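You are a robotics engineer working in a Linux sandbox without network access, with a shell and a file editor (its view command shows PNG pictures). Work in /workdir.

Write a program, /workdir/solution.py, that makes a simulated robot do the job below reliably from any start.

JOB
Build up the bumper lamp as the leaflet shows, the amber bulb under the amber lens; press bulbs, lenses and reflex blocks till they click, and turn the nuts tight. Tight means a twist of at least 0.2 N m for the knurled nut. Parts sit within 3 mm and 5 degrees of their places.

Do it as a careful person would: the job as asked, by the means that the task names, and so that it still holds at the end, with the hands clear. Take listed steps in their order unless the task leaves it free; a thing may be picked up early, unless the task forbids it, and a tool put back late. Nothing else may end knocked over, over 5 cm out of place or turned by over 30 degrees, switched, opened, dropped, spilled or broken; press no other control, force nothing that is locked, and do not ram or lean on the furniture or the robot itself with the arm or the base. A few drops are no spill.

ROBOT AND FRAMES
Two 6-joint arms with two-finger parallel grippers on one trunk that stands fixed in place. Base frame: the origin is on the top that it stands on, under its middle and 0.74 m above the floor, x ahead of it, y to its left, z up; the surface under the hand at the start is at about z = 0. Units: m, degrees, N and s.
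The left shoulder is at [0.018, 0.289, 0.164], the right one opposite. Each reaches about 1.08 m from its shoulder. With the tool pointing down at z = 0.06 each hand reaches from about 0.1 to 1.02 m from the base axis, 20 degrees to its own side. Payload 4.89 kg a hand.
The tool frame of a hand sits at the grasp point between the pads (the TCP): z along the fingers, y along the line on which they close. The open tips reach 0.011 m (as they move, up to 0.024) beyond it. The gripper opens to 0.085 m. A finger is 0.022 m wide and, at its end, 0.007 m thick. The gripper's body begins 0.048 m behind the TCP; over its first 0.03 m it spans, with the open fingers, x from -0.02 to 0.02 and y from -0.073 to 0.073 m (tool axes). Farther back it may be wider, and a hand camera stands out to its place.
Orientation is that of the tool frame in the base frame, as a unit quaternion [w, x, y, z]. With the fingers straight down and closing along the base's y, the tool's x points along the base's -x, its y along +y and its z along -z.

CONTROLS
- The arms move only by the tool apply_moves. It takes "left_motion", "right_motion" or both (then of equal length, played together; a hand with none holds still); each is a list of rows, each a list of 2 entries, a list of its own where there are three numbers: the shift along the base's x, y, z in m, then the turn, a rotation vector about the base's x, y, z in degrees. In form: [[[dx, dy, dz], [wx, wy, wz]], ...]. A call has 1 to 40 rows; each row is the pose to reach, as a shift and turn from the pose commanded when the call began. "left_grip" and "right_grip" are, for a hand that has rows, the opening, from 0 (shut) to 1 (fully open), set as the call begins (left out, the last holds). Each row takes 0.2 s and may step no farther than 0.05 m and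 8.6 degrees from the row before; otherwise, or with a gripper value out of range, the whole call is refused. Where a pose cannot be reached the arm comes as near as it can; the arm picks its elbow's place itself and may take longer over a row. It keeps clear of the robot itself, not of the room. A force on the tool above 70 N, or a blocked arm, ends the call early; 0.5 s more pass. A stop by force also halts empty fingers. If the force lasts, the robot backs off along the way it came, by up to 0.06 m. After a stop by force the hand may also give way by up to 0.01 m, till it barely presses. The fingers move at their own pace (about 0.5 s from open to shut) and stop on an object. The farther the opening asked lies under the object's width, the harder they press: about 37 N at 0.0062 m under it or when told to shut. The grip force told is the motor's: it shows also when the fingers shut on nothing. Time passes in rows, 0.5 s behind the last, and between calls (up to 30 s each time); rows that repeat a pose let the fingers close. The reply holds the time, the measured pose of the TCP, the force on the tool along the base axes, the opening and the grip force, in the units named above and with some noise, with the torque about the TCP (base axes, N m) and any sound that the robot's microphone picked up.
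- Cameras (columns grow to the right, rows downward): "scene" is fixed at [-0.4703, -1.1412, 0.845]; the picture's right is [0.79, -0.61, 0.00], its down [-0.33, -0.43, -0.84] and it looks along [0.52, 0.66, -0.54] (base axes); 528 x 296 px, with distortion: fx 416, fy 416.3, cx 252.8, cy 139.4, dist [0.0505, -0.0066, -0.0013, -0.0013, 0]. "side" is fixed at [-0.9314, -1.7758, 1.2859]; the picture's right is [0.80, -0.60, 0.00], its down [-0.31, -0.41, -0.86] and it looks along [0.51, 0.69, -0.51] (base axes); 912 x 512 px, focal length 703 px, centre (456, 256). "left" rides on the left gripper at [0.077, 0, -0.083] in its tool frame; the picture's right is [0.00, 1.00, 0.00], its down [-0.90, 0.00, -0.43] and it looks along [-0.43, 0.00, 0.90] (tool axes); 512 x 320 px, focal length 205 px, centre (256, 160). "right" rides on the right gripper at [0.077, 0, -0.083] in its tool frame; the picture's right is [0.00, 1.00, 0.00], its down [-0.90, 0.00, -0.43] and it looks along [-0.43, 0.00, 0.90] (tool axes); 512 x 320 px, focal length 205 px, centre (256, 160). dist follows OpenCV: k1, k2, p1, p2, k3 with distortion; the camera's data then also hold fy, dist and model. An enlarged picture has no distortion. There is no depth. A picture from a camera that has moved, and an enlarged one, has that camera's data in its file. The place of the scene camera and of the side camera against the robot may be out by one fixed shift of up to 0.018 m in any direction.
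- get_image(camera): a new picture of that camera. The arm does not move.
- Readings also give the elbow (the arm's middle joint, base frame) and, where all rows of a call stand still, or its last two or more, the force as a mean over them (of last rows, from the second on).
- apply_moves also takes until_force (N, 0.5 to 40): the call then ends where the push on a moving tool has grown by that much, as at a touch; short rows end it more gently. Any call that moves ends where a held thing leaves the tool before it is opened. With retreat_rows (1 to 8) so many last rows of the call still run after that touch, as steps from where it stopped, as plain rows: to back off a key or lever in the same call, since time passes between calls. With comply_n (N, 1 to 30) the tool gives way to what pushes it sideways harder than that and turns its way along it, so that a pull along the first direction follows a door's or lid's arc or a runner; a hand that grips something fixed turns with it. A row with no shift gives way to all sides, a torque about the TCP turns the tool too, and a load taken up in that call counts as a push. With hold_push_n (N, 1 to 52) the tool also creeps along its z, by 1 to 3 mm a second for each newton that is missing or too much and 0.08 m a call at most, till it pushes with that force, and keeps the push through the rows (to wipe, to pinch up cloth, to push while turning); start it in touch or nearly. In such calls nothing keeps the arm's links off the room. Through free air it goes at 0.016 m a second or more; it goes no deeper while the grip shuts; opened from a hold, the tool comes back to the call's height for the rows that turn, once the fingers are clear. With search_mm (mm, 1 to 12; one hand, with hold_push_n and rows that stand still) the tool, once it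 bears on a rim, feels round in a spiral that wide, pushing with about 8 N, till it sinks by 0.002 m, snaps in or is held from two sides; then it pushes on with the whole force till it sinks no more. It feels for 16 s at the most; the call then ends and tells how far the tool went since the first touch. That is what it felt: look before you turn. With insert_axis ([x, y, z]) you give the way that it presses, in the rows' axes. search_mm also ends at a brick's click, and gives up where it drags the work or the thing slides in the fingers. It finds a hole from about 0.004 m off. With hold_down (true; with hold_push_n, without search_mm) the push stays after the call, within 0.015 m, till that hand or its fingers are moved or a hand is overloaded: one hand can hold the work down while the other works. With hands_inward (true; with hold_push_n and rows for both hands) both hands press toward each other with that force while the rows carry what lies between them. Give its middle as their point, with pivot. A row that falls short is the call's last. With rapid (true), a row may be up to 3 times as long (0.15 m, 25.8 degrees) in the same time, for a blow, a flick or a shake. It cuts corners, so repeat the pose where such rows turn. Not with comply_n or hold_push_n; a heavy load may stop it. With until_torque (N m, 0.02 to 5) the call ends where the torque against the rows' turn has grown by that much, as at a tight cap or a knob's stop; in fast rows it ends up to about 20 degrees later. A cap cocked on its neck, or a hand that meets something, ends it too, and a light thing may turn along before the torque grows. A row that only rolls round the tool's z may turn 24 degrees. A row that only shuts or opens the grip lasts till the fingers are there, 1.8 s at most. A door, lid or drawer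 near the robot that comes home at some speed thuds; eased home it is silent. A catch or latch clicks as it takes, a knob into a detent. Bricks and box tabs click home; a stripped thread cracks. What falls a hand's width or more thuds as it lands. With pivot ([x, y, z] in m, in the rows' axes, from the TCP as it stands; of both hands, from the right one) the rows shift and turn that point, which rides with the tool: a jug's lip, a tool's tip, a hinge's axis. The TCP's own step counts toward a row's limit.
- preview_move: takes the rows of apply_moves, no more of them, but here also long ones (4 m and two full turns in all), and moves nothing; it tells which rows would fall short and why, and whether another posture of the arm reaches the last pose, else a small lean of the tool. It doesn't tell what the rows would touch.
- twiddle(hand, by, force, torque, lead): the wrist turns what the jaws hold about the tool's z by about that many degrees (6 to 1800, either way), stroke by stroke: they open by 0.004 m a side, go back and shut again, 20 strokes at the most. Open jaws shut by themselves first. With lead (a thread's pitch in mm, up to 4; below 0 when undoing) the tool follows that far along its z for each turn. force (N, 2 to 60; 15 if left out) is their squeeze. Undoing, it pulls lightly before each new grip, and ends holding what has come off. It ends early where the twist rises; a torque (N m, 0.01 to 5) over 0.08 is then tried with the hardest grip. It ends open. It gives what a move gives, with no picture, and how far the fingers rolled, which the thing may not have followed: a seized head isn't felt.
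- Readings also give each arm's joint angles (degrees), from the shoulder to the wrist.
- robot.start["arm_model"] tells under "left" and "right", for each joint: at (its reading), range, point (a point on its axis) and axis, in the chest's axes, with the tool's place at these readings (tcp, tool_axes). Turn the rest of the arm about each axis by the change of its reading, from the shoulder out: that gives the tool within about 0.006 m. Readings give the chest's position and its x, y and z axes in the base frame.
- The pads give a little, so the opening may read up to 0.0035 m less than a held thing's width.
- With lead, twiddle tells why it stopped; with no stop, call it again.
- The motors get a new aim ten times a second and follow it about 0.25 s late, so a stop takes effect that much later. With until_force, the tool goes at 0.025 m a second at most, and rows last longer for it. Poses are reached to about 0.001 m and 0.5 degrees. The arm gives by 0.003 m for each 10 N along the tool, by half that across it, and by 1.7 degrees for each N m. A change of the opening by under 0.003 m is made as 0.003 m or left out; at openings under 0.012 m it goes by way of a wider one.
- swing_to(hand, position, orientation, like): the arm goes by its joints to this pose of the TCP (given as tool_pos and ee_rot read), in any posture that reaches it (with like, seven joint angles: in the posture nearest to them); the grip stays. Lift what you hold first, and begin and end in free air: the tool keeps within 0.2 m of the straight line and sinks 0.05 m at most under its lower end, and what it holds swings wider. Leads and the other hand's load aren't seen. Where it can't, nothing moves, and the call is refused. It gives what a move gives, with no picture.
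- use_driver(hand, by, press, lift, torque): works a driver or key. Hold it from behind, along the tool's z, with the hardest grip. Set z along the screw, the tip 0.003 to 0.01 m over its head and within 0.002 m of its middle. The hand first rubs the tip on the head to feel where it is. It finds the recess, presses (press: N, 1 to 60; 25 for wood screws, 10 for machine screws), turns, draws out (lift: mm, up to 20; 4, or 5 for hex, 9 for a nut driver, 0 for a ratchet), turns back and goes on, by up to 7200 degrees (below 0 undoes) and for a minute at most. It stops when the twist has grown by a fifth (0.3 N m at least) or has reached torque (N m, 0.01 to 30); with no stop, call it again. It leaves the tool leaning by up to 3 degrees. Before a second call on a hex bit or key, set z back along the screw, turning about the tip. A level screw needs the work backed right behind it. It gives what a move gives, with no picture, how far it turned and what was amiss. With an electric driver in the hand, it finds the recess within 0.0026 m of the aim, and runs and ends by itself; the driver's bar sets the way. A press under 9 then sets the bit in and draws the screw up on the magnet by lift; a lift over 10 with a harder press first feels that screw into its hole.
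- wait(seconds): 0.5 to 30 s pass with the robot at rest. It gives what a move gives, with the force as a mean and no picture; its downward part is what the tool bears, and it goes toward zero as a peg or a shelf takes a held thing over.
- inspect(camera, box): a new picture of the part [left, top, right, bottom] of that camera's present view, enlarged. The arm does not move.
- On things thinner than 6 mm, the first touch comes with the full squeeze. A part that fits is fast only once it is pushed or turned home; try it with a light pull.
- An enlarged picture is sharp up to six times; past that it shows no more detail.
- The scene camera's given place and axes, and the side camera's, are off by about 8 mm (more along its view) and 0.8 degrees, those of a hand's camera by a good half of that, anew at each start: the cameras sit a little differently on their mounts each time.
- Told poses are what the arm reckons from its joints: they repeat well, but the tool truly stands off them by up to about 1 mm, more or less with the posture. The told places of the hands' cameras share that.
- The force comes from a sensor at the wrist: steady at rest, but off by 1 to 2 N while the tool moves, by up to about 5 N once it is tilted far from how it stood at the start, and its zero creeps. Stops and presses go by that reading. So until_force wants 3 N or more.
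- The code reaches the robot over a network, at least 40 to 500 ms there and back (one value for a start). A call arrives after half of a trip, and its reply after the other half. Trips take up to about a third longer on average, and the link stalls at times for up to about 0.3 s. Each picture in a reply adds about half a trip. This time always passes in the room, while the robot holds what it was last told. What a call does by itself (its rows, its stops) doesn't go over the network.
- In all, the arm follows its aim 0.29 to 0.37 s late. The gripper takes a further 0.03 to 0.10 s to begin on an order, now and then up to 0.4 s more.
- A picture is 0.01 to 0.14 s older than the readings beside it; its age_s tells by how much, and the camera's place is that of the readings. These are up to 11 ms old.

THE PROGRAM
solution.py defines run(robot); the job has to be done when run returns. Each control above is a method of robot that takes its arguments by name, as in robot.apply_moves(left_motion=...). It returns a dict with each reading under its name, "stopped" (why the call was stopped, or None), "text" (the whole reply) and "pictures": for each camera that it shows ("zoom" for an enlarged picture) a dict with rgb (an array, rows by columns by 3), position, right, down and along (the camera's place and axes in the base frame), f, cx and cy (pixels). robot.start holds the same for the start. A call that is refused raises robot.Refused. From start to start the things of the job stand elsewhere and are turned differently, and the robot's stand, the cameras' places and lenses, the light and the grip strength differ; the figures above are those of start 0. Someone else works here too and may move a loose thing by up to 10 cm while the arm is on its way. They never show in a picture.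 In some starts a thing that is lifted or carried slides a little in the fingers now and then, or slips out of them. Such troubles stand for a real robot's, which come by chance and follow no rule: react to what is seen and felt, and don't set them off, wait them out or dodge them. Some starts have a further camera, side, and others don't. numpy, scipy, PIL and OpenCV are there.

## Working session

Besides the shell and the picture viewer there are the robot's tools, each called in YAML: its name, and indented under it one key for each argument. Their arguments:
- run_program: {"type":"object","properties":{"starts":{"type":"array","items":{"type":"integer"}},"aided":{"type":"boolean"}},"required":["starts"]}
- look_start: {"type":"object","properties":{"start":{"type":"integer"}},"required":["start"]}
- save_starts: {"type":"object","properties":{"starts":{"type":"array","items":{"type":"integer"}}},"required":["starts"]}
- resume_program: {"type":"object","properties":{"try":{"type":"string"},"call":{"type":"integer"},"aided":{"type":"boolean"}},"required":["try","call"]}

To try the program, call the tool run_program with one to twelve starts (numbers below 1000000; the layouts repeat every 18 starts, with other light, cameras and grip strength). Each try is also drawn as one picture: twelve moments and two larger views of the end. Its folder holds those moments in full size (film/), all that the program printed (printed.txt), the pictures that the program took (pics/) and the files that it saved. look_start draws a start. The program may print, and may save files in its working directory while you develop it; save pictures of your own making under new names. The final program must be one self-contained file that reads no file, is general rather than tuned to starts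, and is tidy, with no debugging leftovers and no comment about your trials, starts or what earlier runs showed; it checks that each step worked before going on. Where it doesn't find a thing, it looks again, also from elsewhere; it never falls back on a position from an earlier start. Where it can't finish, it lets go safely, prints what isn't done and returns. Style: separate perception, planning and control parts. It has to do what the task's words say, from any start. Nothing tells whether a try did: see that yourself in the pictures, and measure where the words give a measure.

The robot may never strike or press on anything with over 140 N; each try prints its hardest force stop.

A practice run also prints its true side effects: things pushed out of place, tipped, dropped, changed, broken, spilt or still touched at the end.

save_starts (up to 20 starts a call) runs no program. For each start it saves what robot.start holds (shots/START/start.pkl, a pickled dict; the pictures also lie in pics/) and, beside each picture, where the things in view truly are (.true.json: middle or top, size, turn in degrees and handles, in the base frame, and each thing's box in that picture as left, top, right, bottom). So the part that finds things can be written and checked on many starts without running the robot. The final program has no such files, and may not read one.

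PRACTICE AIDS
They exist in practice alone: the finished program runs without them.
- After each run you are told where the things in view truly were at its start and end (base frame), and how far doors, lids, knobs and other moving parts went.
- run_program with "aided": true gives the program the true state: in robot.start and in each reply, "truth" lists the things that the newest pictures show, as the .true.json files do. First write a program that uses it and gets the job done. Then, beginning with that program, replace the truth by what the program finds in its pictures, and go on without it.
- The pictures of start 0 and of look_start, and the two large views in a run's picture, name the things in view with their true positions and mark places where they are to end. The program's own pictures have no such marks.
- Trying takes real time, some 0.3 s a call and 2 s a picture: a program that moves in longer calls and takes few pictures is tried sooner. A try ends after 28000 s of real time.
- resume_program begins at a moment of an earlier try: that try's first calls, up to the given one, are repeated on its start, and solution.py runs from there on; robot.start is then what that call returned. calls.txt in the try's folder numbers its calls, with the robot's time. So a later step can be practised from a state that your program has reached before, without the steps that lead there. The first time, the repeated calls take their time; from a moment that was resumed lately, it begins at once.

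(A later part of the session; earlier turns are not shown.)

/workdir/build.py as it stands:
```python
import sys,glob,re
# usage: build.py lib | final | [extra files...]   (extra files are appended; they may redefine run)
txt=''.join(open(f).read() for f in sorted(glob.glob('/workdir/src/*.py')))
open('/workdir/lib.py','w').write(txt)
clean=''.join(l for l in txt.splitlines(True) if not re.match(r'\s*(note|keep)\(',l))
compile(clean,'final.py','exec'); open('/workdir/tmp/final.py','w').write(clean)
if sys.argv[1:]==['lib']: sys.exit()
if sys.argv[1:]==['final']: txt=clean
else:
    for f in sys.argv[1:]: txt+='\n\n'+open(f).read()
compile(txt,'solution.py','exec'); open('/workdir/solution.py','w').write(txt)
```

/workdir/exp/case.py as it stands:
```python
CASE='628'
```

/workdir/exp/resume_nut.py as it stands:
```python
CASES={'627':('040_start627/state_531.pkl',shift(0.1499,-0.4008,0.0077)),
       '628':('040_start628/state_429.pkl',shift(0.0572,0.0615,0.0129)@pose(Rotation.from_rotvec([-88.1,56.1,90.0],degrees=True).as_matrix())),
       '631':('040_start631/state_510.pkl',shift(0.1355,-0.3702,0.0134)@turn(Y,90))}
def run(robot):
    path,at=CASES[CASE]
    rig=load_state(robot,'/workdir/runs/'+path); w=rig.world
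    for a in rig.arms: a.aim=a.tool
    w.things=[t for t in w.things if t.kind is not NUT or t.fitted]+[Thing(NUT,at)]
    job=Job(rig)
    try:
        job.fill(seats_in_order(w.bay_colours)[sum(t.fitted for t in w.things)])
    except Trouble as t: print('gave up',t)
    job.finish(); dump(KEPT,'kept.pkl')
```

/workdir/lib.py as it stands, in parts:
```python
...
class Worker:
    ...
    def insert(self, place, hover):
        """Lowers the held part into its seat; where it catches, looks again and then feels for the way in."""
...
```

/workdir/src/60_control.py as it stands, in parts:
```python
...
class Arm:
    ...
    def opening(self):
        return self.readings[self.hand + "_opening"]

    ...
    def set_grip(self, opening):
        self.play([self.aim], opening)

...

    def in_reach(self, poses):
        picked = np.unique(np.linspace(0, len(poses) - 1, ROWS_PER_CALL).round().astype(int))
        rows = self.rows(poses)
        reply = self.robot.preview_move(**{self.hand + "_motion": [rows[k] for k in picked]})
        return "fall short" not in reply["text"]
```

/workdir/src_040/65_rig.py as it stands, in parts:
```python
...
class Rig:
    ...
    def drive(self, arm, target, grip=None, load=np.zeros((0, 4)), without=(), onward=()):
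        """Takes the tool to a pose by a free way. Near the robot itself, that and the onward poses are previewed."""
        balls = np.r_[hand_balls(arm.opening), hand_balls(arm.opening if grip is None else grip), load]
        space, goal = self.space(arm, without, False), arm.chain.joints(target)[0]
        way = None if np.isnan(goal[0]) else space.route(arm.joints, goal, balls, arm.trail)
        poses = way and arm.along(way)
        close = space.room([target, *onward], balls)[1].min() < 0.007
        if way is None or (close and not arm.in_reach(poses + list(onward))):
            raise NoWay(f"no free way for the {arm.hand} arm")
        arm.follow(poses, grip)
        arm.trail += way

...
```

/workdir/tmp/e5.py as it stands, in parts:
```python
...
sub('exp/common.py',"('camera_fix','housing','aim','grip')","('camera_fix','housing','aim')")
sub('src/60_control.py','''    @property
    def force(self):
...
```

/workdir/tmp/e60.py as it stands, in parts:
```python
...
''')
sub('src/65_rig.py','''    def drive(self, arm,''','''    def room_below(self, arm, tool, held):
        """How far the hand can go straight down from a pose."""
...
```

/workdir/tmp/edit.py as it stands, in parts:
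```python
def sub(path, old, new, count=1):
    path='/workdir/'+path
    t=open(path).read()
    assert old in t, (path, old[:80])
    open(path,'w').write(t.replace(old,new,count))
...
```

```bash
cd /workdir; head -60 runs/044_start628/log.txt | cut -c1-150; grep "fall short" runs/044_start628/replies.txt | sed 's/.*would fall short//' | cut -c1-250 | head -12
```

```text
 684 #429 ===== nut 150
 686 #429 leg nut (right False 21.95 0.006 [-12.0 0.4 22.1 2.5 150.0 -0.7] [100.0 140.0 7.5 -0.0 -0.0 -150.0])
 694 #433 no way
 695 #433 leg nut (right False 22.59 0.006 [-15.4 0.5 20.8 2.4 140.0 -0.9] [100.0 140.0 7.5 0.0 0.0 -30.0])
 697 #434 no way
 699 #434 leg nut (right False 23.3 0.006 [-17.0 0.6 19.7 2.3 135.0 -1.0] [100.0 140.0 7.5 0.0 0.0 -30.0])
 700 #435 no way
 705 #435 leg nut (right False 25.17 0.006 [-15.4 0.5 20.8 168.5 -2.9 61.3] [100.0 140.0 7.5 -0.0 -0.0 -150.0])
 708 #436 no way
 712 #436 leg nut (right False 25.31 0.006 [-17.0 0.6 19.7 165.6 -2.8 68.6] [100.0 140.0 7.5 -0.0 -0.0 -150.0])
 715 #437 no way
 718 #437 leg nut (right False 25.63 0.006 [-18.4 0.6 18.3 2.2 130.0 -1.0] [100.0 140.0 7.5 0.0 0.0 -30.0])
 720 #438 no way
 724 #438 leg nut (right False 26.06 0.006 [-18.4 0.6 18.3 162.4 -2.8 75.7] [100.0 140.0 7.5 -0.0 -0.0 -120.0])
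 726 #439 no way
 729 #439 leg nut (right False 28.22 0.003 [-21.8 0.7 22.1 155.0 -2.6 89.5] [100.0 140.0 7.5 -0.0 -0.0 -120.0])
 730 #440 no way
 733 #440 leg nut (right False 38.35 0.006 [-20.8 0.7 14.8 2.0 120.0 -1.2] [380.0 -180.0 13.0 72.4 66.3 -70.1])
 734 #441 no way
 736 #441 leg nut (right False 50.89 0.003 [-23.7 0.8 9.7 155.0 -2.6 89.5] [380.0 -180.0 13.0 72.4 66.3 -70.1])
 737 #442 no way
 740 #442 leg nut (left False 187 0.003 [-28.6 1.0 5.9 126.3 -2.1 126.3] [100.0 140.0 13.0 -19.7 88.6 22.7])
 741 #443 no way
 743 #443 leg nut (right False 187.4 0.003 [-28.6 1.0 5.9 126.3 -2.1 126.3] [380.0 -180.0 13.0 72.4 66.3 -70.1])
 744 #444 no way
 746 #444 leg nut (right False 187.4 0.003 [-28.6 1.0 5.9 1.5 90.0 -1.5] [380.0 -180.0 13.0 72.4 66.3 -70.1])
 747 #445 no way
 748 #445 leg nut None
 748 #445 TROUBLE the nut lies where no grasp was found for it
 751 #447 seated 0.004089 1 [0.2 -0.0 0.2 0.0 0.0 0.0]
 754 #451 spot [0.056 0.06 0.012] (nut 0.3282 1 [58.5 61.4 7.6 0.0 -0.0 1.1])
 754 #451 changes ()
 756 #453 spot [0.0572 0.0615 0.012] (nut 0.317 1 [58.7 61.1 7.6 0.0 -0.0 1.5])
 756 #453 cross 1 (nut 0.317 1 [58.7 61.1 7.6 0.0 -0.0 1.5])
 758 #455 spot [0.0572 0.0615 0.012] (nut 0.3122 1 [57.8 59.8 7.4 -0.0 0.0 1.1])
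 758 #455 cross 2 None
 760 #457 spot [0.0572 0.0615 0.012] (nut 0.2411 1 [53.8 63.8 7.5 -0.0 -0.0 0.7])
 761 #457 cross 3 None
 772 #457 fallen (nut 0.9404 1 [58.6 61.0 13.4 -88.2 56.2 90.2])
 772 #457 ADD nut [58.6 61.0 13.4 -88.2 56.2 90.2] [-0.9993 0.0374 0.0003543] (knurled nut [1.65 -0.9864 1.377] 27 90)
 772 #457 leg nut None
 772 #457 TROUBLE the nut lies where no grasp was found for it
 779 #459 seated 0.00226 1 [0.0 0.0 0.0 -0.0 0.0 -0.0]
 783 #463 spot [0.056 0.06 0.012] (nut 0.317 1 [58.7 61.3 7.6 0.0 -0.0 1.1])
 783 #463 changes ()
 785 #465 spot [0.05865 0.06101 0.012] (nut 0.3251 1 [58.7 61.1 7.6 0.0 -0.0 1.0])
 785 #465 cross 1 (nut 0.3251 1 [58.7 61.1 7.6 0.0 -0.0 1.0])
 787 #467 spot [0.05865 0.06101 0.012] (nut 0.2867 1 [57.5 60.2 7.4 -0.0 0.0 0.4])
 787 #467 cross 2 None
 789 #469 spot [0.05865 0.06101 0.012] (nut 0.2523 1 [52.0 62.7 7.5 -0.0 -0.0 0.3])
 790 #469 cross 3 None
 806 #469 fallen (nut 0.9502 1 [58.7 61.1 13.3 -90.3 48.0 83.9])
 806 #469 ADD nut [58.7 61.1 13.3 -90.3 48.0 83.9] [-0.9928 -0.1199 -0.0001697] (knurled nut [1.749 -0.9331 1.344] 27 90)
 806 #469 leg nut None
 806 #469 TROUBLE the nut lies where no grasp was found for it
 815 #471 seated 0.0533 1 [1.9 -0.2 1.1 0.2 1.8 -0.1]
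 818 #475 spot [0.056 0.06 0.012] (nut 0.3174 1 [58.6 61.2 7.6 0.0 -0.0 1.3])
 819 #475 changes ()
 820 #477 spot [0.05875 0.06107 0.012] (nut 0.3151 1 [58.4 61.2 7.5 -0.0 0.0 0.6])
 820 #477 cross 1 (nut 0.3151 1 [58.4 61.2 7.5 -0.0 0.0 0.6])
: row 40 (row 40: the arm would meet the robot's body; short by 0.033 m and 0.0 degrees; no clear posture reaches the last pose from here; it does with the tool turned by [-3.0, 7.0, -13.0] degrees about the base axes)
: row 40 (row 40: the arm would meet the robot's body; short by 0.03 m and 0.0 degrees; no clear posture reaches the last pose from here; it does with the tool turned by [-9.0, 17.0, -23.0] degrees about the base axes)
: row 40 (row 40: the arm would meet the robot's body; short by 0.029 m and 0.0 degrees; no clear posture reaches the last pose from here; it does with the tool turned by [-9.0, 19.0, -21.0] degrees about the base axes)
: row 40 (row 40: the arm would meet the robot's body; short by 0.03 m and 0.0 degrees; no clear posture reaches the last pose from here; it does with the tool turned by [-9.0, 17.0, -23.0] degrees about the base axes)
: row 40 (row 40: the arm would meet the robot's body; short by 0.029 m and 0.0 degrees; no clear posture reaches the last pose from here; it does with the tool turned by [-10.0, 19.0, -21.0] degrees about the base axes)
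: row 40 (row 40: the arm would meet the robot's body; short by 0.028 m and 0.0 degrees; no clear posture reaches the last pose from here; it does with the tool turned by [-10.0, 21.0, -19.0] degrees about the base axes)
: row 40 (row 40: the arm would meet the robot's body; short by 0.028 m and 0.0 degrees; no clear posture reaches the last pose from here; it does with the tool turned by [-10.0, 21.0, -19.0] degrees about the base axes)
: row 40 (row 40: the arm would meet the robot's body; short by 0.022 m and 0.0 degrees; no clear posture reaches the last pose from here; it does with the tool turned by [-12.0, 23.0, -15.0] degrees about the base axes)
: row 40 (row 40: the arm would meet the robot's body; short by 0.028 m and 0.0 degrees; no clear posture reaches the last pose from here; it does with the tool turned by [-12.0, 23.0, -15.0] degrees about the base axes)
: row 40 (row 40: the arm would meet the robot's body; short by 0.028 m and 0.0 degrees; no clear posture reaches the last pose from here; it does with the tool turned by [-12.0, 23.0, -15.0] degrees about the base axes)
: row 40 (row 40: the arm would meet the robot's body; short by 0.023 m and 0.0 degrees; no clear posture reaches the last pose from here; it does with the tool turned by [-14.0, 27.0, 0.0] degrees about the base axes)
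: row 40 (row 40: the arm would meet the robot's body; short by 0.022 m and 0.0 degrees; no clear posture reaches the last pose from here; it does with the tool turned by [-13.0, 27.0, 0.0] degrees about the base axes)
```

```bash
cd /workdir; python3 - <<'EOF'
import sys; sys.path.insert(0,'/workdir/tmp')
from edit import *
sub('src/65_rig.py','''        if way is None or (close and not arm.in_reach(poses + list(onward))):
''','''        if way is None or (close and not arm.in_reach(poses + list(onward), grip)):
''')
sub('src/60_control.py','''    def in_reach(self, poses):
''','''    def in_reach(self, poses, grip):
        """Asks the robot whether it can pass through the poses with the fingers at that opening."""
        if grip is not None and abs(grip - self.opening) > 0.004:
            self.set_grip(grip)
''')
EOF
python3 build.py exp/common.py exp/resume_nut.py exp/case.py
```

```text
(no output)
```

resume_program:
  try: "040_start628"
  call: 478
  aided: true

```text
start 628: the program ran to its end; ended at 1529 s after 44 calls; force stops 0; side effects: none; picture: runs/045_start628/film.png
truly, at the start (base frame, m): chrome reflector middle [0.258, 0.351, 0.01], turned 95.0 degrees; chrome reflector middle [0.409, 0.391, 0.01], turned -137.0 degrees; chrome reflector middle [0.069, 0.253, 0.01], turned -90.0 degrees; lamp bezel middle [0.357, 0.015, 0.018], turned 75.0 degrees; amber bulb middle [0.138, 0.204, 0.01], turned -27.0 degrees; clear bulb middle [0.146, 0.058, 0.01], turned 107.0 degrees; clear bulb middle [0.326, 0.296, 0.012], turned -34.0 degrees; amber lamp lens middle [0.353, -0.453, 0.022], turned 2.0 degrees; red lamp lens middle [0.374, -0.286, 0.022], turned 172.0 degrees; white lamp lens middle [0.01, -0.168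, 0.022], turned -30.0 degrees; red reflex block middle [0.097, -0.202, 0.013], turned 69.0 degrees; red reflex block middle [0.174, -0.221, 0.013], turned -60.0 degrees; knurled nut middle [0.14, -0.02, 0.008], turned 32.0 degrees; knurled nut middle [0.322, -0.2, 0.008], turned 33.0 degrees; leaflet middle [0.591, 0.011, 0.133], turned -82.0 degrees; bezel rest middle [0.35, 0.029, 0.006], turned -91.0 degrees
truly, at the end (base frame, m): lamp bezel middle [0.251, 0.049, 0.036], turned 90.0 degrees; amber lamp lens middle [0.25, 0.114, 0.051], turned 90.0 degrees; red lamp lens middle [0.25, 0.05, 0.051], turned -90.0 degrees; white lamp lens middle [0.25, -0.014, 0.051], turned 90.0 degrees; red reflex block middle [0.25, 0.159, 0.037], turned 90.0 degrees; red reflex block middle [0.25, -0.059, 0.037], turned 89.0 degrees; knurled nut middle [0.25, -0.1, 0.05], turned -60.0 degrees; knurled nut middle [0.25, 0.2, 0.049], turned -50.0 degrees
```

```bash
cd /workdir; head -40 runs/045_start628/log.txt | cut -c1-130; echo "CASE='631'" > exp/case.py; python3 build.py exp/common.py exp/resume_nut.py exp/case.py
```

```text
   0 #429 ===== nut 150
   2 #429 leg nut (right False 21.95 0.006 [-12.0 0.4 22.1 2.5 150.0 -0.7] [100.0 140.0 7.5 -0.0 -0.0 -150.0])
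  14 #437 refit nut 0.8392 1 [-0.3 -0.0 0.3 0.0 0.0 0.3]
  16 #439 down False [-0.2 0.2 0.1 -0.0 0.2 0.0]
  17 #440 shut 0.026 0.0255
  19 #441 leg nut (right False 10.12 0.006 [-12.0 0.4 22.1 2.6 150.0 -0.7] [100.0 140.0 7.5 -0.0 -0.0 -150.0])
  24 #443 in hand 0.968 0.6083 [-0.6 -0.0 -0.5 0.0 0.0 -0.0]
  28 #446 set down [0.5 -0.2 0.7 -0.2 0.3 -0.1] 0.003
  31 #448 leg nut (left True 0.7885 0.006 [0.0 0.0 20.0 0.0 180.0 0.0] [251.1 199.2 56.6 -0.1 0.1 90.1])
  44 #454 refit nut 0.9276 1 [1.1 -1.1 0.4 -0.0 -0.0 0.2]
  46 #456 down False [-0.1 -0.3 0.1 0.1 -0.1 0.3]
  47 #457 shut 0.026 0.0255
  48 #458 leg nut (left True 0.1412 0.006 [-0.0 0.0 20.0 0.0 180.0 -0.0] [251.1 199.2 56.6 -0.1 0.1 90.1])
  56 #461 in hand 0.7575 0.7625 [0.8 -1.2 -1.2 -0.0 -0.0 -0.0]
  59 #464 pushed [0.1 -0.1 6.6 -0.3 -0.1 0.0] [-0.4 -0.2 -1.7]
  60 #465 pushed [0.2 -0.5 0.9 -0.0 -0.2 0.0] [0.2 -2.3 4.6]
  91 #466 twiddle None 900 [249.9 199.8 74.5 126.4 127.8 1.3]
 129 #468 twiddle None 900 [249.9 199.5 72.0 126.7 127.8 1.1]
 155 #470 twiddle the twist at the wrist rose to the torque asked for 363 [250.2 199.4 69.1 74.9 163.7 0.9]
 156 #471 STATE None
```

resume_program:
  try: "040_start631"
  call: 510
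  aided: true

```text
start 631: the program ran to its end; ended at 2020 s after 169 calls; force stops 0; side effects: none; picture: runs/046_start631/film.png
truly, at the start (base frame, m): chrome reflector middle [0.133, 0.241, 0.01], turned 3.0 degrees; chrome reflector middle [0.437, 0.401, 0.01], turned 136.0 degrees; chrome reflector middle [0.179, 0.464, 0.01], turned 152.0 degrees; lamp bezel middle [0.415, -0.031, 0.012], turned 81.0 degrees; amber bulb middle [0.376, 0.315, 0.01], turned 174.0 degrees; clear bulb middle [0.25, 0.583, 0.01], turned -113.0 degrees; clear bulb middle [0.376, 0.493, 0.01], turned 22.0 degrees; amber lamp lens middle [0.281, -0.327, 0.022], turned 22.0 degrees; red lamp lens middle [0.088, 0.119, 0.022], turned -172.0 degrees; white lamp lens middle [0.396, -0.271, 0.022], turned 116.0 degrees; red reflex block middle [0.296, -0.107, 0.013], turned 64.0 degrees; red reflex block middle [0.183, -0.121, 0.013], turned 49.0 degrees; knurled nut middle [0.192, -0.059, 0.008], turned -108.0 degrees; knurled nut middle [0.092, -0.215, 0.008], turned 31.0 degrees; leaflet middle [0.592, 0.077, 0.133], turned -88.0 degrees; bezel rest middle [0.37, 0.15, 0.006], turned -90.0 degrees
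truly, at the end (base frame, m): lamp bezel middle [0.25, 0.15, 0.036], turned 90.0 degrees; amber lamp lens middle [0.25, 0.214, 0.051], turned -90.0 degrees; red lamp lens middle [0.25, 0.15, 0.051], turned 90.0 degrees; white lamp lens middle [0.25, 0.086, 0.051], turned -90.0 degrees; red reflex block middle [0.25, 0.041, 0.037], turned 90.0 degrees; red reflex block middle [0.25, 0.259, 0.037], turned 90.0 degrees; knurled nut middle [0.135, -0.371, 0.012], turned 91.0 degrees; knurled nut middle [0.25, 0.0, 0.05], turned 151.0 degrees
While fitting the nut: the nut lies where no grasp was found for it.
While fitting the nut: the nut lies where no grasp was found for it.
While fitting the nut: the nut lies where no grasp was found for it.
While fitting the nut: the nut lies where no grasp was found for it.
While fitting the nut: the nut lies where no grasp was found for it.
While fitting the nut: the nut lies where no grasp was found for it.
While fitting the nut: the nut lies where no grasp was found for it.
While fitting the nut: the nut lies where no grasp was found for it.
While fitting the nut: the nut lies where no grasp was found for it.
While fitting the nut: the nut lies where no grasp was found for it.
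While fitting the nut: the nut lies where no grasp was found for it.
While fitting the nut: the nut lies where no grasp was found for it.
gave up the nut could not be fitted
```

```bash
cd /workdir; python3 build.py lib; python3 tmp/lint.py | grep -v "undefined .* top"; python3 build.py exp/common.py
```

```text
2631 lines
```

run_program:
  starts: [700,701,702,703,704,705,706,707,708,709,710,711]

```text
start 700: the program ran to its end; ended at 1486 s after 458 calls; force stops 0; side effects: none; picture: runs/047_start700/film.png
truly, at the start (base frame, m): chrome reflector middle [0.258, 0.351, 0.01], turned 95.0 degrees; chrome reflector middle [0.408, 0.391, 0.01], turned -137.0 degrees; chrome reflector middle [0.069, 0.253, 0.01], turned -90.0 degrees; lamp bezel middle [0.357, 0.015, 0.018], turned 75.0 degrees; amber bulb middle [0.138, 0.204, 0.01], turned -27.0 degrees; clear bulb middle [0.146, 0.058, 0.01], turned 107.0 degrees; clear bulb middle [0.326, 0.296, 0.012], turned -34.0 degrees; amber lamp lens middle [0.353, -0.453, 0.022], turned 2.0 degrees; red lamp lens middle [0.374, -0.286, 0.022], turned 172.0 degrees; white lamp lens middle [0.01, -0.168, 0.022], turned -30.0 degrees; red reflex block middle [0.097, -0.202, 0.013], turned 69.0 degrees; red reflex block middle [0.174, -0.221, 0.013], turned -60.0 degrees; knurled nut middle [0.14, -0.02, 0.008], turned 32.0 degrees; knurled nut middle [0.322, -0.2, 0.008], turned 33.0 degrees; leaflet middle [0.591, 0.011, 0.133], turned -82.0 degrees; spray can middle [0.665, 0.61, 0.1], turned -96.0 degrees
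truly, at the end (base frame, m): chrome reflector middle [0.25, 0.049, 0.034], turned 90.0 degrees; chrome reflector middle [0.25, 0.115, 0.034], turned 90.0 degrees; chrome reflector middle [0.25, -0.014, 0.034], turned 90.0 degrees; lamp bezel middle [0.25, 0.049, 0.036], turned 90.0 degrees; amber bulb middle [0.25, 0.114, 0.049], turned -91.0 degrees; clear bulb middle [0.25, -0.014, 0.049], turned -90.0 degrees; clear bulb middle [0.25, 0.05, 0.049], turned 88.0 degrees; amber lamp lens middle [0.25, 0.114, 0.051], turned -89.0 degrees; red lamp lens middle [0.25, 0.05, 0.051], turned -90.0 degrees; white lamp lens middle [0.25, -0.014, 0.051], turned -91.0 degrees; red reflex block middle [0.25, 0.159, 0.037], turned 90.0 degrees; red reflex block middle [0.25, -0.059, 0.037], turned 90.0 degrees; knurled nut middle [0.25, -0.1, 0.05], turned 89.0 degrees; knurled nut middle [0.25, 0.2, 0.049], turned -69.0 degrees
The lamp is built up.

start 701: the program ran to its end; ended at 1359 s after 479 calls; force stops 0; side effects: none; picture: runs/047_start701/film.png
truly, at the start (base frame, m): chrome reflector middle [0.215, 0.163, 0.01], turned -131.0 degrees; chrome reflector middle [0.386, 0.374, 0.01], turned 20.0 degrees; chrome reflector middle [0.056, 0.293, 0.01], turned 101.0 degrees; lamp bezel middle [0.399, -0.112, 0.018], turned -85.0 degrees; amber bulb middle [0.494, 0.125, 0.01], turned 117.0 degrees; clear bulb middle [0.31, 0.056, 0.01], turned 142.0 degrees; clear bulb middle [0.114, 0.186, 0.01], turned 0.0 degrees; amber lamp lens middle [0.398, -0.552, 0.022], turned 159.0 degrees; red lamp lens middle [0.263, -0.339, 0.022], turned 14.0 degrees; white lamp lens middle [0.056, -0.167, 0.022], turned 27.0 degrees; red reflex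 block middle [0.423, -0.358, 0.013], turned 45.0 degrees; red reflex block middle [0.227, -0.595, 0.013], turned 4.0 degrees; knurled nut middle [0.374, -0.416, 0.008], turned -16.0 degrees; knurled nut middle [0.268, -0.426, 0.008], turned 84.0 degrees; leaflet middle [0.611, -0.18, 0.133], turned -93.0 degrees; parts box middle [0.645, -0.62, 0.05], turned -86.0 degrees
truly, at the end (base frame, m): chrome reflector middle [0.25, -0.164, 0.034], turned -90.0 degrees; chrome reflector middle [0.25, -0.1, 0.034], turned 90.0 degrees; chrome reflector middle [0.25, -0.036, 0.034], turned 90.0 degrees; lamp bezel middle [0.25, -0.1, 0.036], turned -90.0 degrees; amber bulb middle [0.25, -0.036, 0.049], turned 90.0 degrees; clear bulb middle [0.25, -0.164, 0.049], turned 92.0 degrees; clear bulb middle [0.25, -0.1, 0.049], turned 90.0 degrees; amber lamp lens middle [0.25, -0.036, 0.051], turned 90.0 degrees; red lamp lens middle [0.25, -0.1, 0.051], turned -90.0 degrees; white lamp lens middle [0.25, -0.164, 0.051], turned 90.0 degrees; red reflex block middle [0.25, -0.209, 0.037], turned 90.0 degrees; red reflex block middle [0.25, 0.009, 0.037], turned 90.0 degrees; knurled nut middle [0.25, 0.05, 0.049], turned 151.0 degrees; knurled nut middle [0.25, -0.25, 0.049], turned -172.0 degrees
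The lamp is built up.

start 702: the program ran to its end; ended at 1525 s after 496 calls; force stops 0; side effects: none; picture: runs/047_start702/film.png
truly, at the start (base frame, m): chrome reflector middle [0.157, 0.263, 0.01], turned -166.0 degrees; chrome reflector middle [0.08, 0.103, 0.01], turned -142.0 degrees; chrome reflector middle [0.413, 0.12, 0.01], turned 53.0 degrees; lamp bezel middle [0.402, -0.132, 0.015], turned 93.0 degrees; amber bulb middle [0.123, 0.023, 0.01], turned -84.0 degrees; clear bulb middle [0.396, 0.294, 0.01], turned -18.0 degrees; amber lamp lens middle [0.261, -0.672, 0.022], turned 151.0 degrees; red lamp lens middle [0.451, -0.424, 0.022], turned 88.0 degrees; white lamp lens middle [0.089, -0.272, 0.022], turned -62.0 degrees; red reflex block middle [0.493, -0.612, 0.013], turned 158.0 degrees; red reflex block middle [0.062, -0.575, 0.013], turned -34.0 degrees; knurled nut middle [0.29, -0.399, 0.008], turned 87.0 degrees; knurled nut middle [0.262, -0.556, 0.008], turned 104.0 degrees; leaflet middle [0.607, -0.153, 0.133], turned -87.0 degrees; parts box middle [0.645, -0.67, 0.05], turned -86.0 degrees; spray can middle [0.665, 0.41, 0.1], turned -96.0 degrees
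truly, at the end (base frame, m): chrome reflector middle [0.25, -0.085, 0.034], turned -90.0 degrees; chrome reflector middle [0.25, -0.214, 0.034], turned 90.0 degrees; lamp bezel middle [0.251, -0.149, 0.036], turned 90.0 degrees; amber bulb middle [0.25, -0.086, 0.049], turned 90.0 degrees; amber lamp lens middle [0.25, -0.086, 0.051], turned 90.0 degrees; red lamp lens middle [0.25, -0.15, 0.051], turned 90.0 degrees; white lamp lens middle [0.25, -0.214, 0.051], turned 90.0 degrees; red reflex block middle [0.25, -0.259, 0.037], turned -90.0 degrees; red reflex block middle [0.25, -0.041, 0.037], turned 90.0 degrees; knurled nut middle [0.25, -0.3, 0.05], turned -68.0 degrees; knurled nut middle [0.25, 0.0, 0.049], turned 32.0 degrees
The lamp is built up.

start 703: the program ran to its end; ended at 2196 s after 667 calls; force stops 0; side effects: none; picture: runs/047_start703/film.png
truly, at the start (base frame, m): chrome reflector middle [0.133, 0.241, 0.01], turned 3.0 degrees; chrome reflector middle [0.437, 0.401, 0.01], turned 136.0 degrees; chrome reflector middle [0.179, 0.464, 0.01], turned 152.0 degrees; lamp bezel middle [0.415, -0.031, 0.012], turned 81.0 degrees; amber bulb middle [0.376, 0.315, 0.01], turned 174.0 degrees; clear bulb middle [0.25, 0.583, 0.01], turned -113.0 degrees; clear bulb middle [0.376, 0.493, 0.01], turned 22.0 degrees; amber lamp lens middle [0.281, -0.327, 0.022], turned 22.0 degrees; red lamp lens middle [0.088, 0.119, 0.022], turned -172.0 degrees; white lamp lens middle [0.396, -0.271, 0.022], turned 116.0 degrees; red reflex block middle [0.296, -0.107, 0.013], turned 64.0 degrees; red reflex block middle [0.183, -0.121, 0.013], turned 49.0 degrees; knurled nut middle [0.192, -0.059, 0.008], turned -108.0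 degrees; knurled nut middle [0.092, -0.215, 0.008], turned 31.0 degrees; leaflet middle [0.592, 0.077, 0.133], turned -88.0 degrees; spray can middle [0.665, 0.71, 0.1], turned -96.0 degrees
truly, at the end (base frame, m): chrome reflector middle [0.25, 0.086, 0.034], turned 90.0 degrees; chrome reflector middle [0.25, 0.149, 0.034], turned 90.0 degrees; chrome reflector middle [0.25, 0.214, 0.034], turned -90.0 degrees; lamp bezel middle [0.25, 0.149, 0.036], turned -90.0 degrees; amber bulb middle [0.25, 0.214, 0.049], turned -89.0 degrees; clear bulb middle [0.25, 0.15, 0.049], turned -91.0 degrees; clear bulb middle [0.25, 0.086, 0.049], turned -91.0 degrees; amber lamp lens middle [0.25, 0.214, 0.051], turned -90.0 degrees; red lamp lens middle [0.25, 0.15, 0.051], turned 90.0 degrees; white lamp lens middle [0.25, 0.086, 0.051], turned -90.0 degrees; red reflex block middle [0.25, 0.041, 0.037], turned 90.0 degrees; red reflex block middle [0.25, 0.259, 0.037], turned 90.0 degrees; knurled nut middle [0.25, 0.0, 0.05], turned -104.0 degrees; knurled nut middle [0.25, 0.3, 0.05], turned 87.0 degrees
While fitting the reflector: the right arm fell short by 0.006 m.
While fitting the reflector: the right arm fell short by 0.012 m.
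While fitting the reflector: the left hand lost what it held.
While fitting the reflector: the reflector slipped out of the fingers.
While fitting the reflector: the reflector is not where it was.
While fitting the white lens: the right hand lost what it held.
While fitting the white lens: the white lens slipped out of the fingers.
The lamp is built up.

start 704: the program ran to its end; ended at 1507 s after 529 calls; force stops 0; side effects: none; picture: runs/047_start704/film.png
truly, at the start (base frame, m): chrome reflector middle [0.216, 0.586, 0.01], turned 56.0 degrees; chrome reflector middle [0.1, 0.716, 0.01], turned -55.0 degrees; chrome reflector middle [0.4, 0.621, 0.01], turned 117.0 degrees; lamp bezel middle [0.399, 0.208, 0.018], turned -104.0 degrees; amber bulb middle [0.424, 0.416, 0.01], turned -15.0 degrees; clear bulb middle [0.143, 0.582, 0.01], turned -48.0 degrees; clear bulb middle [0.396, 0.728, 0.01], turned -17.0 degrees; amber lamp lens middle [0.202, -0.169, 0.022], turned -170.0 degrees; red lamp lens middle [0.412, -0.138, 0.022], turned -84.0 degrees; white lamp lens middle [0.142, 0.234, 0.022], turned -124.0 degrees; red reflex block middle [0.262, -0.08, 0.013], turned 123.0 degrees; red reflex block middle [0.097, 0.05, 0.013], turned 65.0 degrees; knurled nut middle [0.32, -0.051, 0.008], turned 78.0 degrees; knurled nut middle [0.256, -0.297, 0.008], turned -154.0 degrees; bulb stand middle [0.315, 0.57, 0.008], turned -90.0 degrees; bezel rest middle [0.399, 0.208, 0.006], turned -104.0 degrees
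truly, at the end (base frame, m): chrome reflector middle [0.25, 0.314, 0.034], turned 90.0 degrees; chrome reflector middle [0.25, 0.25, 0.034], turned -90.0 degrees; chrome reflector middle [0.25, 0.187, 0.034], turned -90.0 degrees; lamp bezel middle [0.25, 0.251, 0.036], turned 90.0 degrees; amber bulb middle [0.25, 0.314, 0.049], turned -88.0 degrees; clear bulb middle [0.25, 0.25, 0.049], turned -88.0 degrees; clear bulb middle [0.25, 0.186, 0.049], turned -92.0 degrees; amber lamp lens middle [0.25, 0.314, 0.051], turned 90.0 degrees; red lamp lens middle [0.25, 0.25, 0.051], turned 90.0 degrees; white lamp lens middle [0.25, 0.186, 0.051], turned -90.0 degrees; red reflex block middle [0.25, 0.141, 0.037], turned -90.0 degrees; red reflex block middle [0.25, 0.359, 0.037], turned -90.0 degrees; knurled nut middle [0.25, 0.1, 0.05], turned 73.0 degrees; knurled nut middle [0.25, 0.4, 0.049], turned 134.0 degrees
The lamp is built up.

start 705: the program ran to its end; ended at 1431 s after 489 calls; force stops 0; side effects: none; picture: runs/047_start705/film.png
truly, at the start (base frame, m): chrome reflector middle [0.435, 0.647, 0.01], turned 13.0 degrees; chrome reflector middle [0.254, 0.727, 0.01], turned -81.0 degrees; chrome reflector middle [0.397, 0.502, 0.01], turned 20.0 degrees; lamp bezel middle [0.37, 0.25, 0.018], turned -90.0 degrees; amber bulb middle [0.319, 0.461, 0.01], turned 167.0 degrees; clear bulb middle [0.22, 0.528, 0.01], turned -76.0 degrees; clear bulb middle [0.332, 0.694, 0.01], turned -131.0 degrees; amber lamp lens middle [0.337, -0.154, 0.022], turned 156.0 degrees; red lamp lens middle [0.238, -0.048, 0.022], turned 72.0 degrees; white lamp lens middle [0.021, -0.193, 0.022], turned -81.0 degrees; red reflex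 block middle [0.265, -0.254, 0.013], turned 46.0 degrees; red reflex block middle [0.328, -0.03, 0.013], turned -86.0 degrees; knurled nut middle [0.44, 0.031, 0.008], turned -35.0 degrees; knurled nut middle [0.25, 0.027, 0.008], turned -6.0 degrees; leaflet middle [0.592, 0.18, 0.133], turned -96.0 degrees; bezel rest middle [0.37, 0.25, 0.006], turned -90.0 degrees
truly, at the end (base frame, m): chrome reflector middle [0.25, 0.249, 0.034], turned 90.0 degrees; chrome reflector middle [0.25, 0.314, 0.034], turned -90.0 degrees; chrome reflector middle [0.25, 0.186, 0.034], turned 90.0 degrees; lamp bezel middle [0.25, 0.25, 0.036], turned 90.0 degrees; amber bulb middle [0.25, 0.314, 0.049], turned -91.0 degrees; clear bulb middle [0.25, 0.25, 0.049], turned -91.0 degrees; clear bulb middle [0.25, 0.186, 0.049], turned -91.0 degrees; amber lamp lens middle [0.25, 0.314, 0.051], turned -90.0 degrees; red lamp lens middle [0.25, 0.25, 0.051], turned -90.0 degrees; white lamp lens middle [0.25, 0.186, 0.051], turned -90.0 degrees; red reflex block middle [0.25, 0.359, 0.037], turned 90.0 degrees; red reflex block middle [0.25, 0.141, 0.037], turned 89.0 degrees; knurled nut middle [0.25, 0.4, 0.049], turned -22.0 degrees; knurled nut middle [0.25, 0.1, 0.049], turned -49.0 degrees
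The lamp is built up.

start 706: the program ran to its end; ended at 1584 s after 511 calls; force stops 0; side effects: none; picture: runs/047_start706/film.png
truly, at the start (base frame, m): chrome reflector middle [0.335, 0.662, 0.01], turned -67.0 degrees; chrome reflector middle [0.237, 0.58, 0.01], turned -91.0 degrees; chrome reflector middle [0.19, 0.468, 0.01], turned -87.0 degrees; lamp bezel middle [0.362, 0.199, 0.017], turned 100.0 degrees; amber bulb middle [0.384, 0.525, 0.01], turned -68.0 degrees; clear bulb middle [0.103, 0.534, 0.01], turned -162.0 degrees; clear bulb middle [0.431, 0.427, 0.01], turned 50.0 degrees; amber lamp lens middle [0.296, -0.316, 0.022], turned 129.0 degrees; red lamp lens middle [0.297, -0.204, 0.022], turned 121.0 degrees; white lamp lens middle [0.056, -0.161, 0.022], turned 115.0 degrees; red reflex block middle [0.395, -0.334, 0.013], turned 75.0 degrees; red reflex block middle [0.117, -0.064, 0.013], turned 175.0 degrees; knurled nut middle [0.261, -0.081, 0.008], turned 61.0 degrees; knurled nut middle [0.556, -0.093, 0.008], turned -79.0 degrees; leaflet middle [0.592, 0.225, 0.133], turned -89.0 degrees; bezel rest middle [0.379, 0.166, 0.006], turned -95.0 degrees
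truly, at the end (base frame, m): chrome reflector middle [0.25, 0.086, 0.034], turned 90.0 degrees; chrome reflector middle [0.25, 0.15, 0.034], turned -90.0 degrees; chrome reflector middle [0.25, 0.214, 0.034], turned -90.0 degrees; lamp bezel middle [0.25, 0.149, 0.036], turned -90.0 degrees; amber bulb middle [0.25, 0.214, 0.049], turned 90.0 degrees; clear bulb middle [0.25, 0.086, 0.049], turned -92.0 degrees; clear bulb middle [0.25, 0.15, 0.049], turned -89.0 degrees; amber lamp lens middle [0.25, 0.214, 0.051], turned -90.0 degrees; red lamp lens middle [0.25, 0.15, 0.051], turned -90.0 degrees; white lamp lens middle [0.25, 0.086, 0.051], turned -90.0 degrees; red reflex block middle [0.25, 0.259, 0.037], turned -89.0 degrees; red reflex block middle [0.25, 0.041, 0.037], turned 90.0 degrees; knurled nut middle [0.25, 0.0, 0.05], turned -25.0 degrees; knurled nut middle [0.25, 0.3, 0.049], turned 116.0 degrees
While fitting the amber bulb: the amber bulb is not where it was.
The lamp is built up.

start 707: the program ran to its end; ended at 1400 s after 454 calls; force stops 0; side effects: none; picture: runs/047_start707/film.png
truly, at the start (base frame, m): chrome reflector middle [0.099, -0.044, 0.01], turned -68.0 degrees; chrome reflector middle [0.435, 0.284, 0.01], turned 27.0 degrees; chrome reflector middle [0.387, 0.148, 0.01], turned -85.0 degrees; lamp bezel middle [0.384, -0.127, 0.017], turned 103.0 degrees; amber bulb middle [0.408, 0.357, 0.01], turned -99.0 degrees; clear bulb middle [0.125, 0.222, 0.01], turned 129.0 degrees; clear bulb middle [0.231, 0.283, 0.01], turned 149.0 degrees; amber lamp lens middle [0.227, -0.411, 0.022], turned 38.0 degrees; red lamp lens middle [0.39, -0.458, 0.022], turned -174.0 degrees; white lamp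 lens middle [0.292, -0.599, 0.022], turned 81.0 degrees; red reflex block middle [0.2, -0.561, 0.013], turned -38.0 degrees; red reflex block middle [0.345, -0.332, 0.013], turned 98.0 degrees; knurled nut middle [0.127, -0.154, 0.008], turned 175.0 degrees; knurled nut middle [0.261, -0.516, 0.008], turned -171.0 degrees; leaflet middle [0.614, -0.022, 0.133], turned -89.0 degrees; parts box middle [0.645, -0.62, 0.05], turned -86.0 degrees
truly, at the end (base frame, m): chrome reflector middle [0.25, -0.036, 0.034], turned -90.0 degrees; chrome reflector middle [0.25, -0.099, 0.034], turned -90.0 degrees; chrome reflector middle [0.25, -0.164, 0.034], turned 90.0 degrees; lamp bezel middle [0.25, -0.099, 0.036], turned -90.0 degrees; amber bulb middle [0.25, -0.036, 0.049], turned 90.0 degrees; clear bulb middle [0.25, -0.164, 0.049], turned 90.0 degrees; clear bulb middle [0.25, -0.1, 0.049], turned 89.0 degrees; amber lamp lens middle [0.25, -0.036, 0.051], turned 90.0 degrees; red lamp lens middle [0.25, -0.1, 0.051], turned 90.0 degrees; white lamp lens middle [0.25, -0.164, 0.051], turned 90.0 degrees; red reflex block middle [0.25, 0.009, 0.037], turned 90.0 degrees; red reflex block middle [0.25, -0.209, 0.037], turned 91.0 degrees; knurled nut middle [0.25, -0.25, 0.049], turned -108.0 degrees; knurled nut middle [0.25, 0.05, 0.049], turned 24.0 degrees
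The lamp is built up.

start 708: the program ran to its end; ended at 1667 s after 537 calls; force stops 0; side effects: none; picture: runs/047_start708/film.png
truly, at the start (base frame, m): chrome reflector middle [0.154, 0.624, 0.01], turned 19.0 degrees; chrome reflector middle [0.152, 0.524, 0.01], turned 163.0 degrees; chrome reflector middle [0.274, 0.641, 0.01], turned -60.0 degrees; lamp bezel middle [0.373, 0.102, 0.018], turned -80.0 degrees; amber bulb middle [0.209, 0.367, 0.01], turned 80.0 degrees; clear bulb middle [0.37, 0.325, 0.01], turned -134.0 degrees; clear bulb middle [0.435, 0.314, 0.01], turned 127.0 degrees; amber lamp lens middle [0.318, -0.338, 0.022], turned 68.0 degrees; red lamp lens middle [0.051, -0.126, 0.022], turned -114.0 degrees; white lamp lens middle [0.371, -0.124, 0.022], turned 177.0 degrees; red reflex block middle [0.107, 0.011, 0.013], turned 103.0 degrees; red reflex block middle [0.145, -0.135, 0.013], turned 155.0 degrees; knurled nut middle [0.469, -0.226, 0.008], turned 81.0 degrees; knurled nut middle [0.283, -0.217, 0.008], turned 19.0 degrees; leaflet middle [0.591, 0.047, 0.133], turned -91.0 degrees; bezel rest middle [0.366, 0.146, 0.006], turned -89.0 degrees
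truly, at the end (base frame, m): chrome reflector middle [0.25, 0.15, 0.034], turned 90.0 degrees; chrome reflector middle [0.251, 0.214, 0.034], turned 90.0 degrees; chrome reflector middle [0.25, 0.085, 0.034], turned -90.0 degrees; lamp bezel middle [0.251, 0.149, 0.036], turned -90.0 degrees; amber bulb middle [0.25, 0.214, 0.049], turned 90.0 degrees; clear bulb middle [0.25, 0.086, 0.049], turned -91.0 degrees; clear bulb middle [0.25, 0.15, 0.049], turned -89.0 degrees; amber lamp lens middle [0.25, 0.214, 0.051], turned -90.0 degrees; red lamp lens middle [0.25, 0.15, 0.051], turned -90.0 degrees; white lamp lens middle [0.25, 0.086, 0.051], turned 90.0 degrees; red reflex block middle [0.25, 0.259, 0.037], turned -90.0 degrees; red reflex block middle [0.25, 0.041, 0.037], turned 91.0 degrees; knurled nut middle [0.25, 0.3, 0.05], turned -49.0 degrees; knurled nut middle [0.25, 0.0, 0.05], turned -164.0 degrees
The lamp is built up.

start 709: the program ran to its end; ended at 1440 s after 458 calls; force stops 0; side effects: none; picture: runs/047_start709/film.png
truly, at the start (base frame, m): chrome reflector middle [0.32, 0.318, 0.01], turned -122.0 degrees; chrome reflector middle [0.042, 0.234, 0.01], turned -33.0 degrees; chrome reflector middle [0.139, 0.239, 0.01], turned 89.0 degrees; lamp bezel middle [0.417, -0.09, 0.015], turned 92.0 degrees; amber bulb middle [0.328, 0.114, 0.01], turned 34.0 degrees; clear bulb middle [0.242, 0.208, 0.01], turned -111.0 degrees; clear bulb middle [0.383, 0.23, 0.012], turned 139.0 degrees; amber lamp lens middle [0.231, -0.498, 0.022], turned 9.0 degrees; red lamp lens middle [0.372, -0.313, 0.022], turned 97.0 degrees; white lamp lens middle [0.021, -0.267, 0.022], turned 8.0 degrees; red reflex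 block middle [0.263, -0.317, 0.013], turned -108.0 degrees; red reflex block middle [0.317, -0.585, 0.013], turned -170.0 degrees; knurled nut middle [0.444, -0.491, 0.008], turned -43.0 degrees; knurled nut middle [0.264, -0.39, 0.008], turned -52.0 degrees; leaflet middle [0.575, -0.047, 0.133], turned -93.0 degrees; bulb stand middle [0.418, 0.206, 0.008], turned -95.0 degrees
truly, at the end (base frame, m): chrome reflector middle [0.25, 0.014, 0.034], turned -90.0 degrees; chrome reflector middle [0.251, -0.114, 0.034], turned -90.0 degrees; lamp bezel middle [0.249, -0.05, 0.036], turned -90.0 degrees; amber bulb middle [0.25, 0.014, 0.049], turned -88.0 degrees; clear bulb middle [0.25, -0.114, 0.049], turned 90.0 degrees; clear bulb middle [0.25, -0.05, 0.049], turned 91.0 degrees; amber lamp lens middle [0.25, 0.014, 0.051], turned 90.0 degrees; red lamp lens middle [0.25, -0.05, 0.051], turned 90.0 degrees; white lamp lens middle [0.25, -0.114, 0.051], turned -90.0 degrees; red reflex block middle [0.25, -0.159, 0.037], turned 90.0 degrees; red reflex block middle [0.25, 0.059, 0.037], turned 90.0 degrees; knurled nut middle [0.25, 0.1, 0.049], turned 35.0 degrees; knurled nut middle [0.25, -0.2, 0.05], turned -173.0 degrees
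While fitting the reflector: the right hand lost what it held.
While fitting the reflector: the reflector slipped out of the fingers.
The lamp is built up.

start 710: the program ran to its end; ended at 1577 s after 522 calls; force stops 0; side effects: none; picture: runs/047_start710/film.png
truly, at the start (base frame, m): chrome reflector middle [0.081, 0.181, 0.01], turned -131.0 degrees; chrome reflector middle [0.436, 0.284, 0.01], turned -176.0 degrees; chrome reflector middle [0.327, 0.155, 0.01], turned 70.0 degrees; lamp bezel middle [0.31, -0.072, 0.018], turned -91.0 degrees; amber bulb middle [0.108, 0.292, 0.01], turned 91.0 degrees; clear bulb middle [0.094, -0.02, 0.01], turned -2.0 degrees; clear bulb middle [0.163, 0.344, 0.01], turned -140.0 degrees; amber lamp lens middle [0.285, -0.406, 0.022], turned -69.0 degrees; red lamp lens middle [0.242, -0.546, 0.022], turned 13.0 degrees; white lamp lens middle [0.323, -0.296, 0.022], turned 167.0 degrees; red reflex block middle [0.154, -0.358, 0.013], turned -89.0 degrees; red reflex block middle [0.186, -0.42, 0.013], turned 114.0 degrees; knurled nut middle [0.021, -0.273, 0.008], turned 71.0 degrees; knurled nut middle [0.11, -0.57, 0.008], turned -156.0 degrees; leaflet middle [0.486, -0.053, 0.133], turned -88.0 degrees; spray can middle [0.615, 0.46, 0.1], turned -96.0 degrees
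truly, at the end (base frame, m): chrome reflector middle [0.201, -0.1, 0.034], turned -90.0 degrees; chrome reflector middle [0.2, -0.036, 0.034], turned -90.0 degrees; chrome reflector middle [0.2, -0.165, 0.034], turned 90.0 degrees; lamp bezel middle [0.199, -0.099, 0.036], turned -90.0 degrees; amber bulb middle [0.2, -0.036, 0.049], turned -89.0 degrees; clear bulb middle [0.2, -0.1, 0.049], turned -88.0 degrees; clear bulb middle [0.2, -0.164, 0.049], turned 90.0 degrees; amber lamp lens middle [0.2, -0.036, 0.051], turned 90.0 degrees; red lamp lens middle [0.2, -0.1, 0.051], turned 90.0 degrees; white lamp lens middle [0.2, -0.164, 0.051], turned 90.0 degrees; red reflex block middle [0.2, 0.009, 0.037], turned -90.0 degrees; red reflex block middle [0.2, -0.209, 0.037], turned 90.0 degrees; knurled nut middle [0.2, -0.25, 0.049], turned 88.0 degrees; knurled nut middle [0.2, 0.05, 0.049], turned 125.0 degrees
The lamp is built up.

start 711: the program ran to its end; ended at 1813 s after 575 calls; force stops 0; side effects: none; picture: runs/047_start711/film.png
truly, at the start (base frame, m): chrome reflector middle [0.162, 0.023, 0.01], turned 171.0 degrees; chrome reflector middle [0.074, -0.124, 0.01], turned 104.0 degrees; chrome reflector middle [0.455, 0.182, 0.01], turned 127.0 degrees; lamp bezel middle [0.354, -0.248, 0.018], turned -89.0 degrees; amber bulb middle [0.252, 0.003, 0.01], turned -32.0 degrees; clear bulb middle [0.384, 0.234, 0.01], turned -162.0 degrees; clear bulb middle [0.437, -0.156, 0.01], turned -32.0 degrees; amber lamp lens middle [0.075, -0.629, 0.022], turned 104.0 degrees; red lamp lens middle [0.502, -0.701, 0.022], turned -31.0 degrees; white lamp lens middle [0.277, -0.534, 0.022], turned -30.0 degrees; red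 reflex block middle [0.159, -0.573, 0.013], turned -81.0 degrees; red reflex block middle [0.474, -0.496, 0.013], turned 172.0 degrees; knurled nut middle [0.486, -0.563, 0.008], turned -132.0 degrees; knurled nut middle [0.284, -0.614, 0.008], turned -168.0 degrees; bulb stand middle [0.315, 0.07, 0.008], turned -90.0 degrees; leaflet middle [0.593, -0.244, 0.133], turned -92.0 degrees
truly, at the end (base frame, m): chrome reflector middle [0.25, -0.25, 0.034], turned -90.0 degrees; chrome reflector middle [0.25, -0.315, 0.034], turned 90.0 degrees; chrome reflector middle [0.25, -0.186, 0.034], turned 90.0 degrees; lamp bezel middle [0.25, -0.25, 0.036], turned 90.0 degrees; amber bulb middle [0.25, -0.186, 0.049], turned 90.0 degrees; clear bulb middle [0.25, -0.25, 0.049], turned 90.0 degrees; clear bulb middle [0.25, -0.314, 0.049], turned 90.0 degrees; amber lamp lens middle [0.25, -0.186, 0.051], turned 90.0 degrees; red lamp lens middle [0.25, -0.25, 0.051], turned -90.0 degrees; white lamp lens middle [0.25, -0.314, 0.051], turned -90.0 degrees; red reflex block middle [0.25, -0.141, 0.037], turned -90.0 degrees; red reflex block middle [0.25, -0.359, 0.037], turned 90.0 degrees; knurled nut middle [0.25, -0.1, 0.049], turned 149.0 degrees; knurled nut middle [0.25, -0.4, 0.05], turned 32.0 degrees
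While fitting the reflector: the right hand lost what it held.
While fitting the reflector: the reflector slipped out of the fingers.
While fitting the nut: the nut was not gripped as planned.
The lamp is built up.
```

```bash
cd /workdir; cp -r src src_047; grep -n "TROUBLE" runs/047_start703/log.txt | cut -c1-120; grep -B8 -m1 "fell short" runs/047_start703/log.txt | cut -c1-190; echo; grep -B7 -A8 "not gripped" runs/047_start711/log.txt | cut -c1-190
```

```text
79: 572 #119 TROUBLE the right arm fell short by 0.006 m
92: 621 #132 TROUBLE the right arm fell short by 0.012 m
113: 695 #160 TROUBLE the left hand lost what it held
114: 696 #162 TROUBLE the reflector slipped out of the fingers
145: 931 #214 TROUBLE the reflector is not where it was
254:1418 #399 TROUBLE the right hand lost what it held
255:1419 #401 TROUBLE the white lens slipped out of the fingers
 538 #106 in hand 0.8012 0.8792 [-0.7 -0.6 2.9 0.1 0.0 -0.1]
 544 #109 pushed [0.7 -0.6 0.5 0.1 -0.2 0.1] [0.2 -0.8 1.3]
 546 #112 seated 0.7398 0.9167 [0.5 -1.2 1.0 -0.0 -0.0 0.1]
 546 #112 STATE None
 546 #112 ===== reflector 64
 551 #112 leg reflector (right False 16.33 0.006 [-17.8 0.0 14.9 163.1 -0.0 76.1] [260.0 -200.0 10.2 -0.0 -0.0 -178.0])
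 558 #115 no way
 563 #115 leg reflector (right False 16.8 0.006 [-13.3 0.0 19.0 0.0 145.0 0.0] [260.0 -200.0 10.2 -0.0 -0.0 -178.0])
 572 #119 TROUBLE the right arm fell short by 0.006 m

1714 #532 twiddle the twist at the wrist rose to the torque asked for 384 [250.4 -400.3 69.4 -112.8 -138.8 -1.4]
1715 #533 STATE None
1715 #533 ===== nut 150
1716 #533 leg nut (right True 0.9758 0.006 [0.0 0.0 20.0 90.0 -155.9 -0.0] [250.9 -100.4 55.8 -0.3 0.1 -150.1])
1727 #538 refit nut 0.9242 1 [-0.8 -0.6 0.2 0.0 0.1 -0.4]
1730 #540 down False [-0.2 -0.7 -0.2 -0.0 -0.3 -0.1]
1730 #541 shut 0.0192 0.0255
1731 #543 TROUBLE the nut was not gripped as planned
1734 #545 seated 0.06497 1 [0.9 -0.2 0.6 0.0 0.9 -0.0]
1737 #548 spot [0.524 -0.652 0.012] (nut 0.9256 1 [525.2 -655.0 7.7 0.0 0.0 0.5])
1737 #548 cross 1 (nut 0.9256 1 [525.2 -655.0 7.7 0.0 0.0 0.5])
1737 #548 ADD nut [525.2 -655.0 7.7 0.0 0.0 0.5] [-3.933e-05 0.000303 1] None
1738 #548 leg nut (right True 1.092 0.006 [-0.0 0.0 20.0 46.6 173.9 -0.0] [250.9 -100.4 55.8 -0.1 0.2 -60.1])
1740 #550 refit nut 0.8861 1 [0.4 0.2 0.2 -0.0 0.0 -0.6]
1742 #552 down False [0.0 -0.4 0.1 0.1 0.1 0.0]
1743 #553 shut 0.0248 0.0255
```

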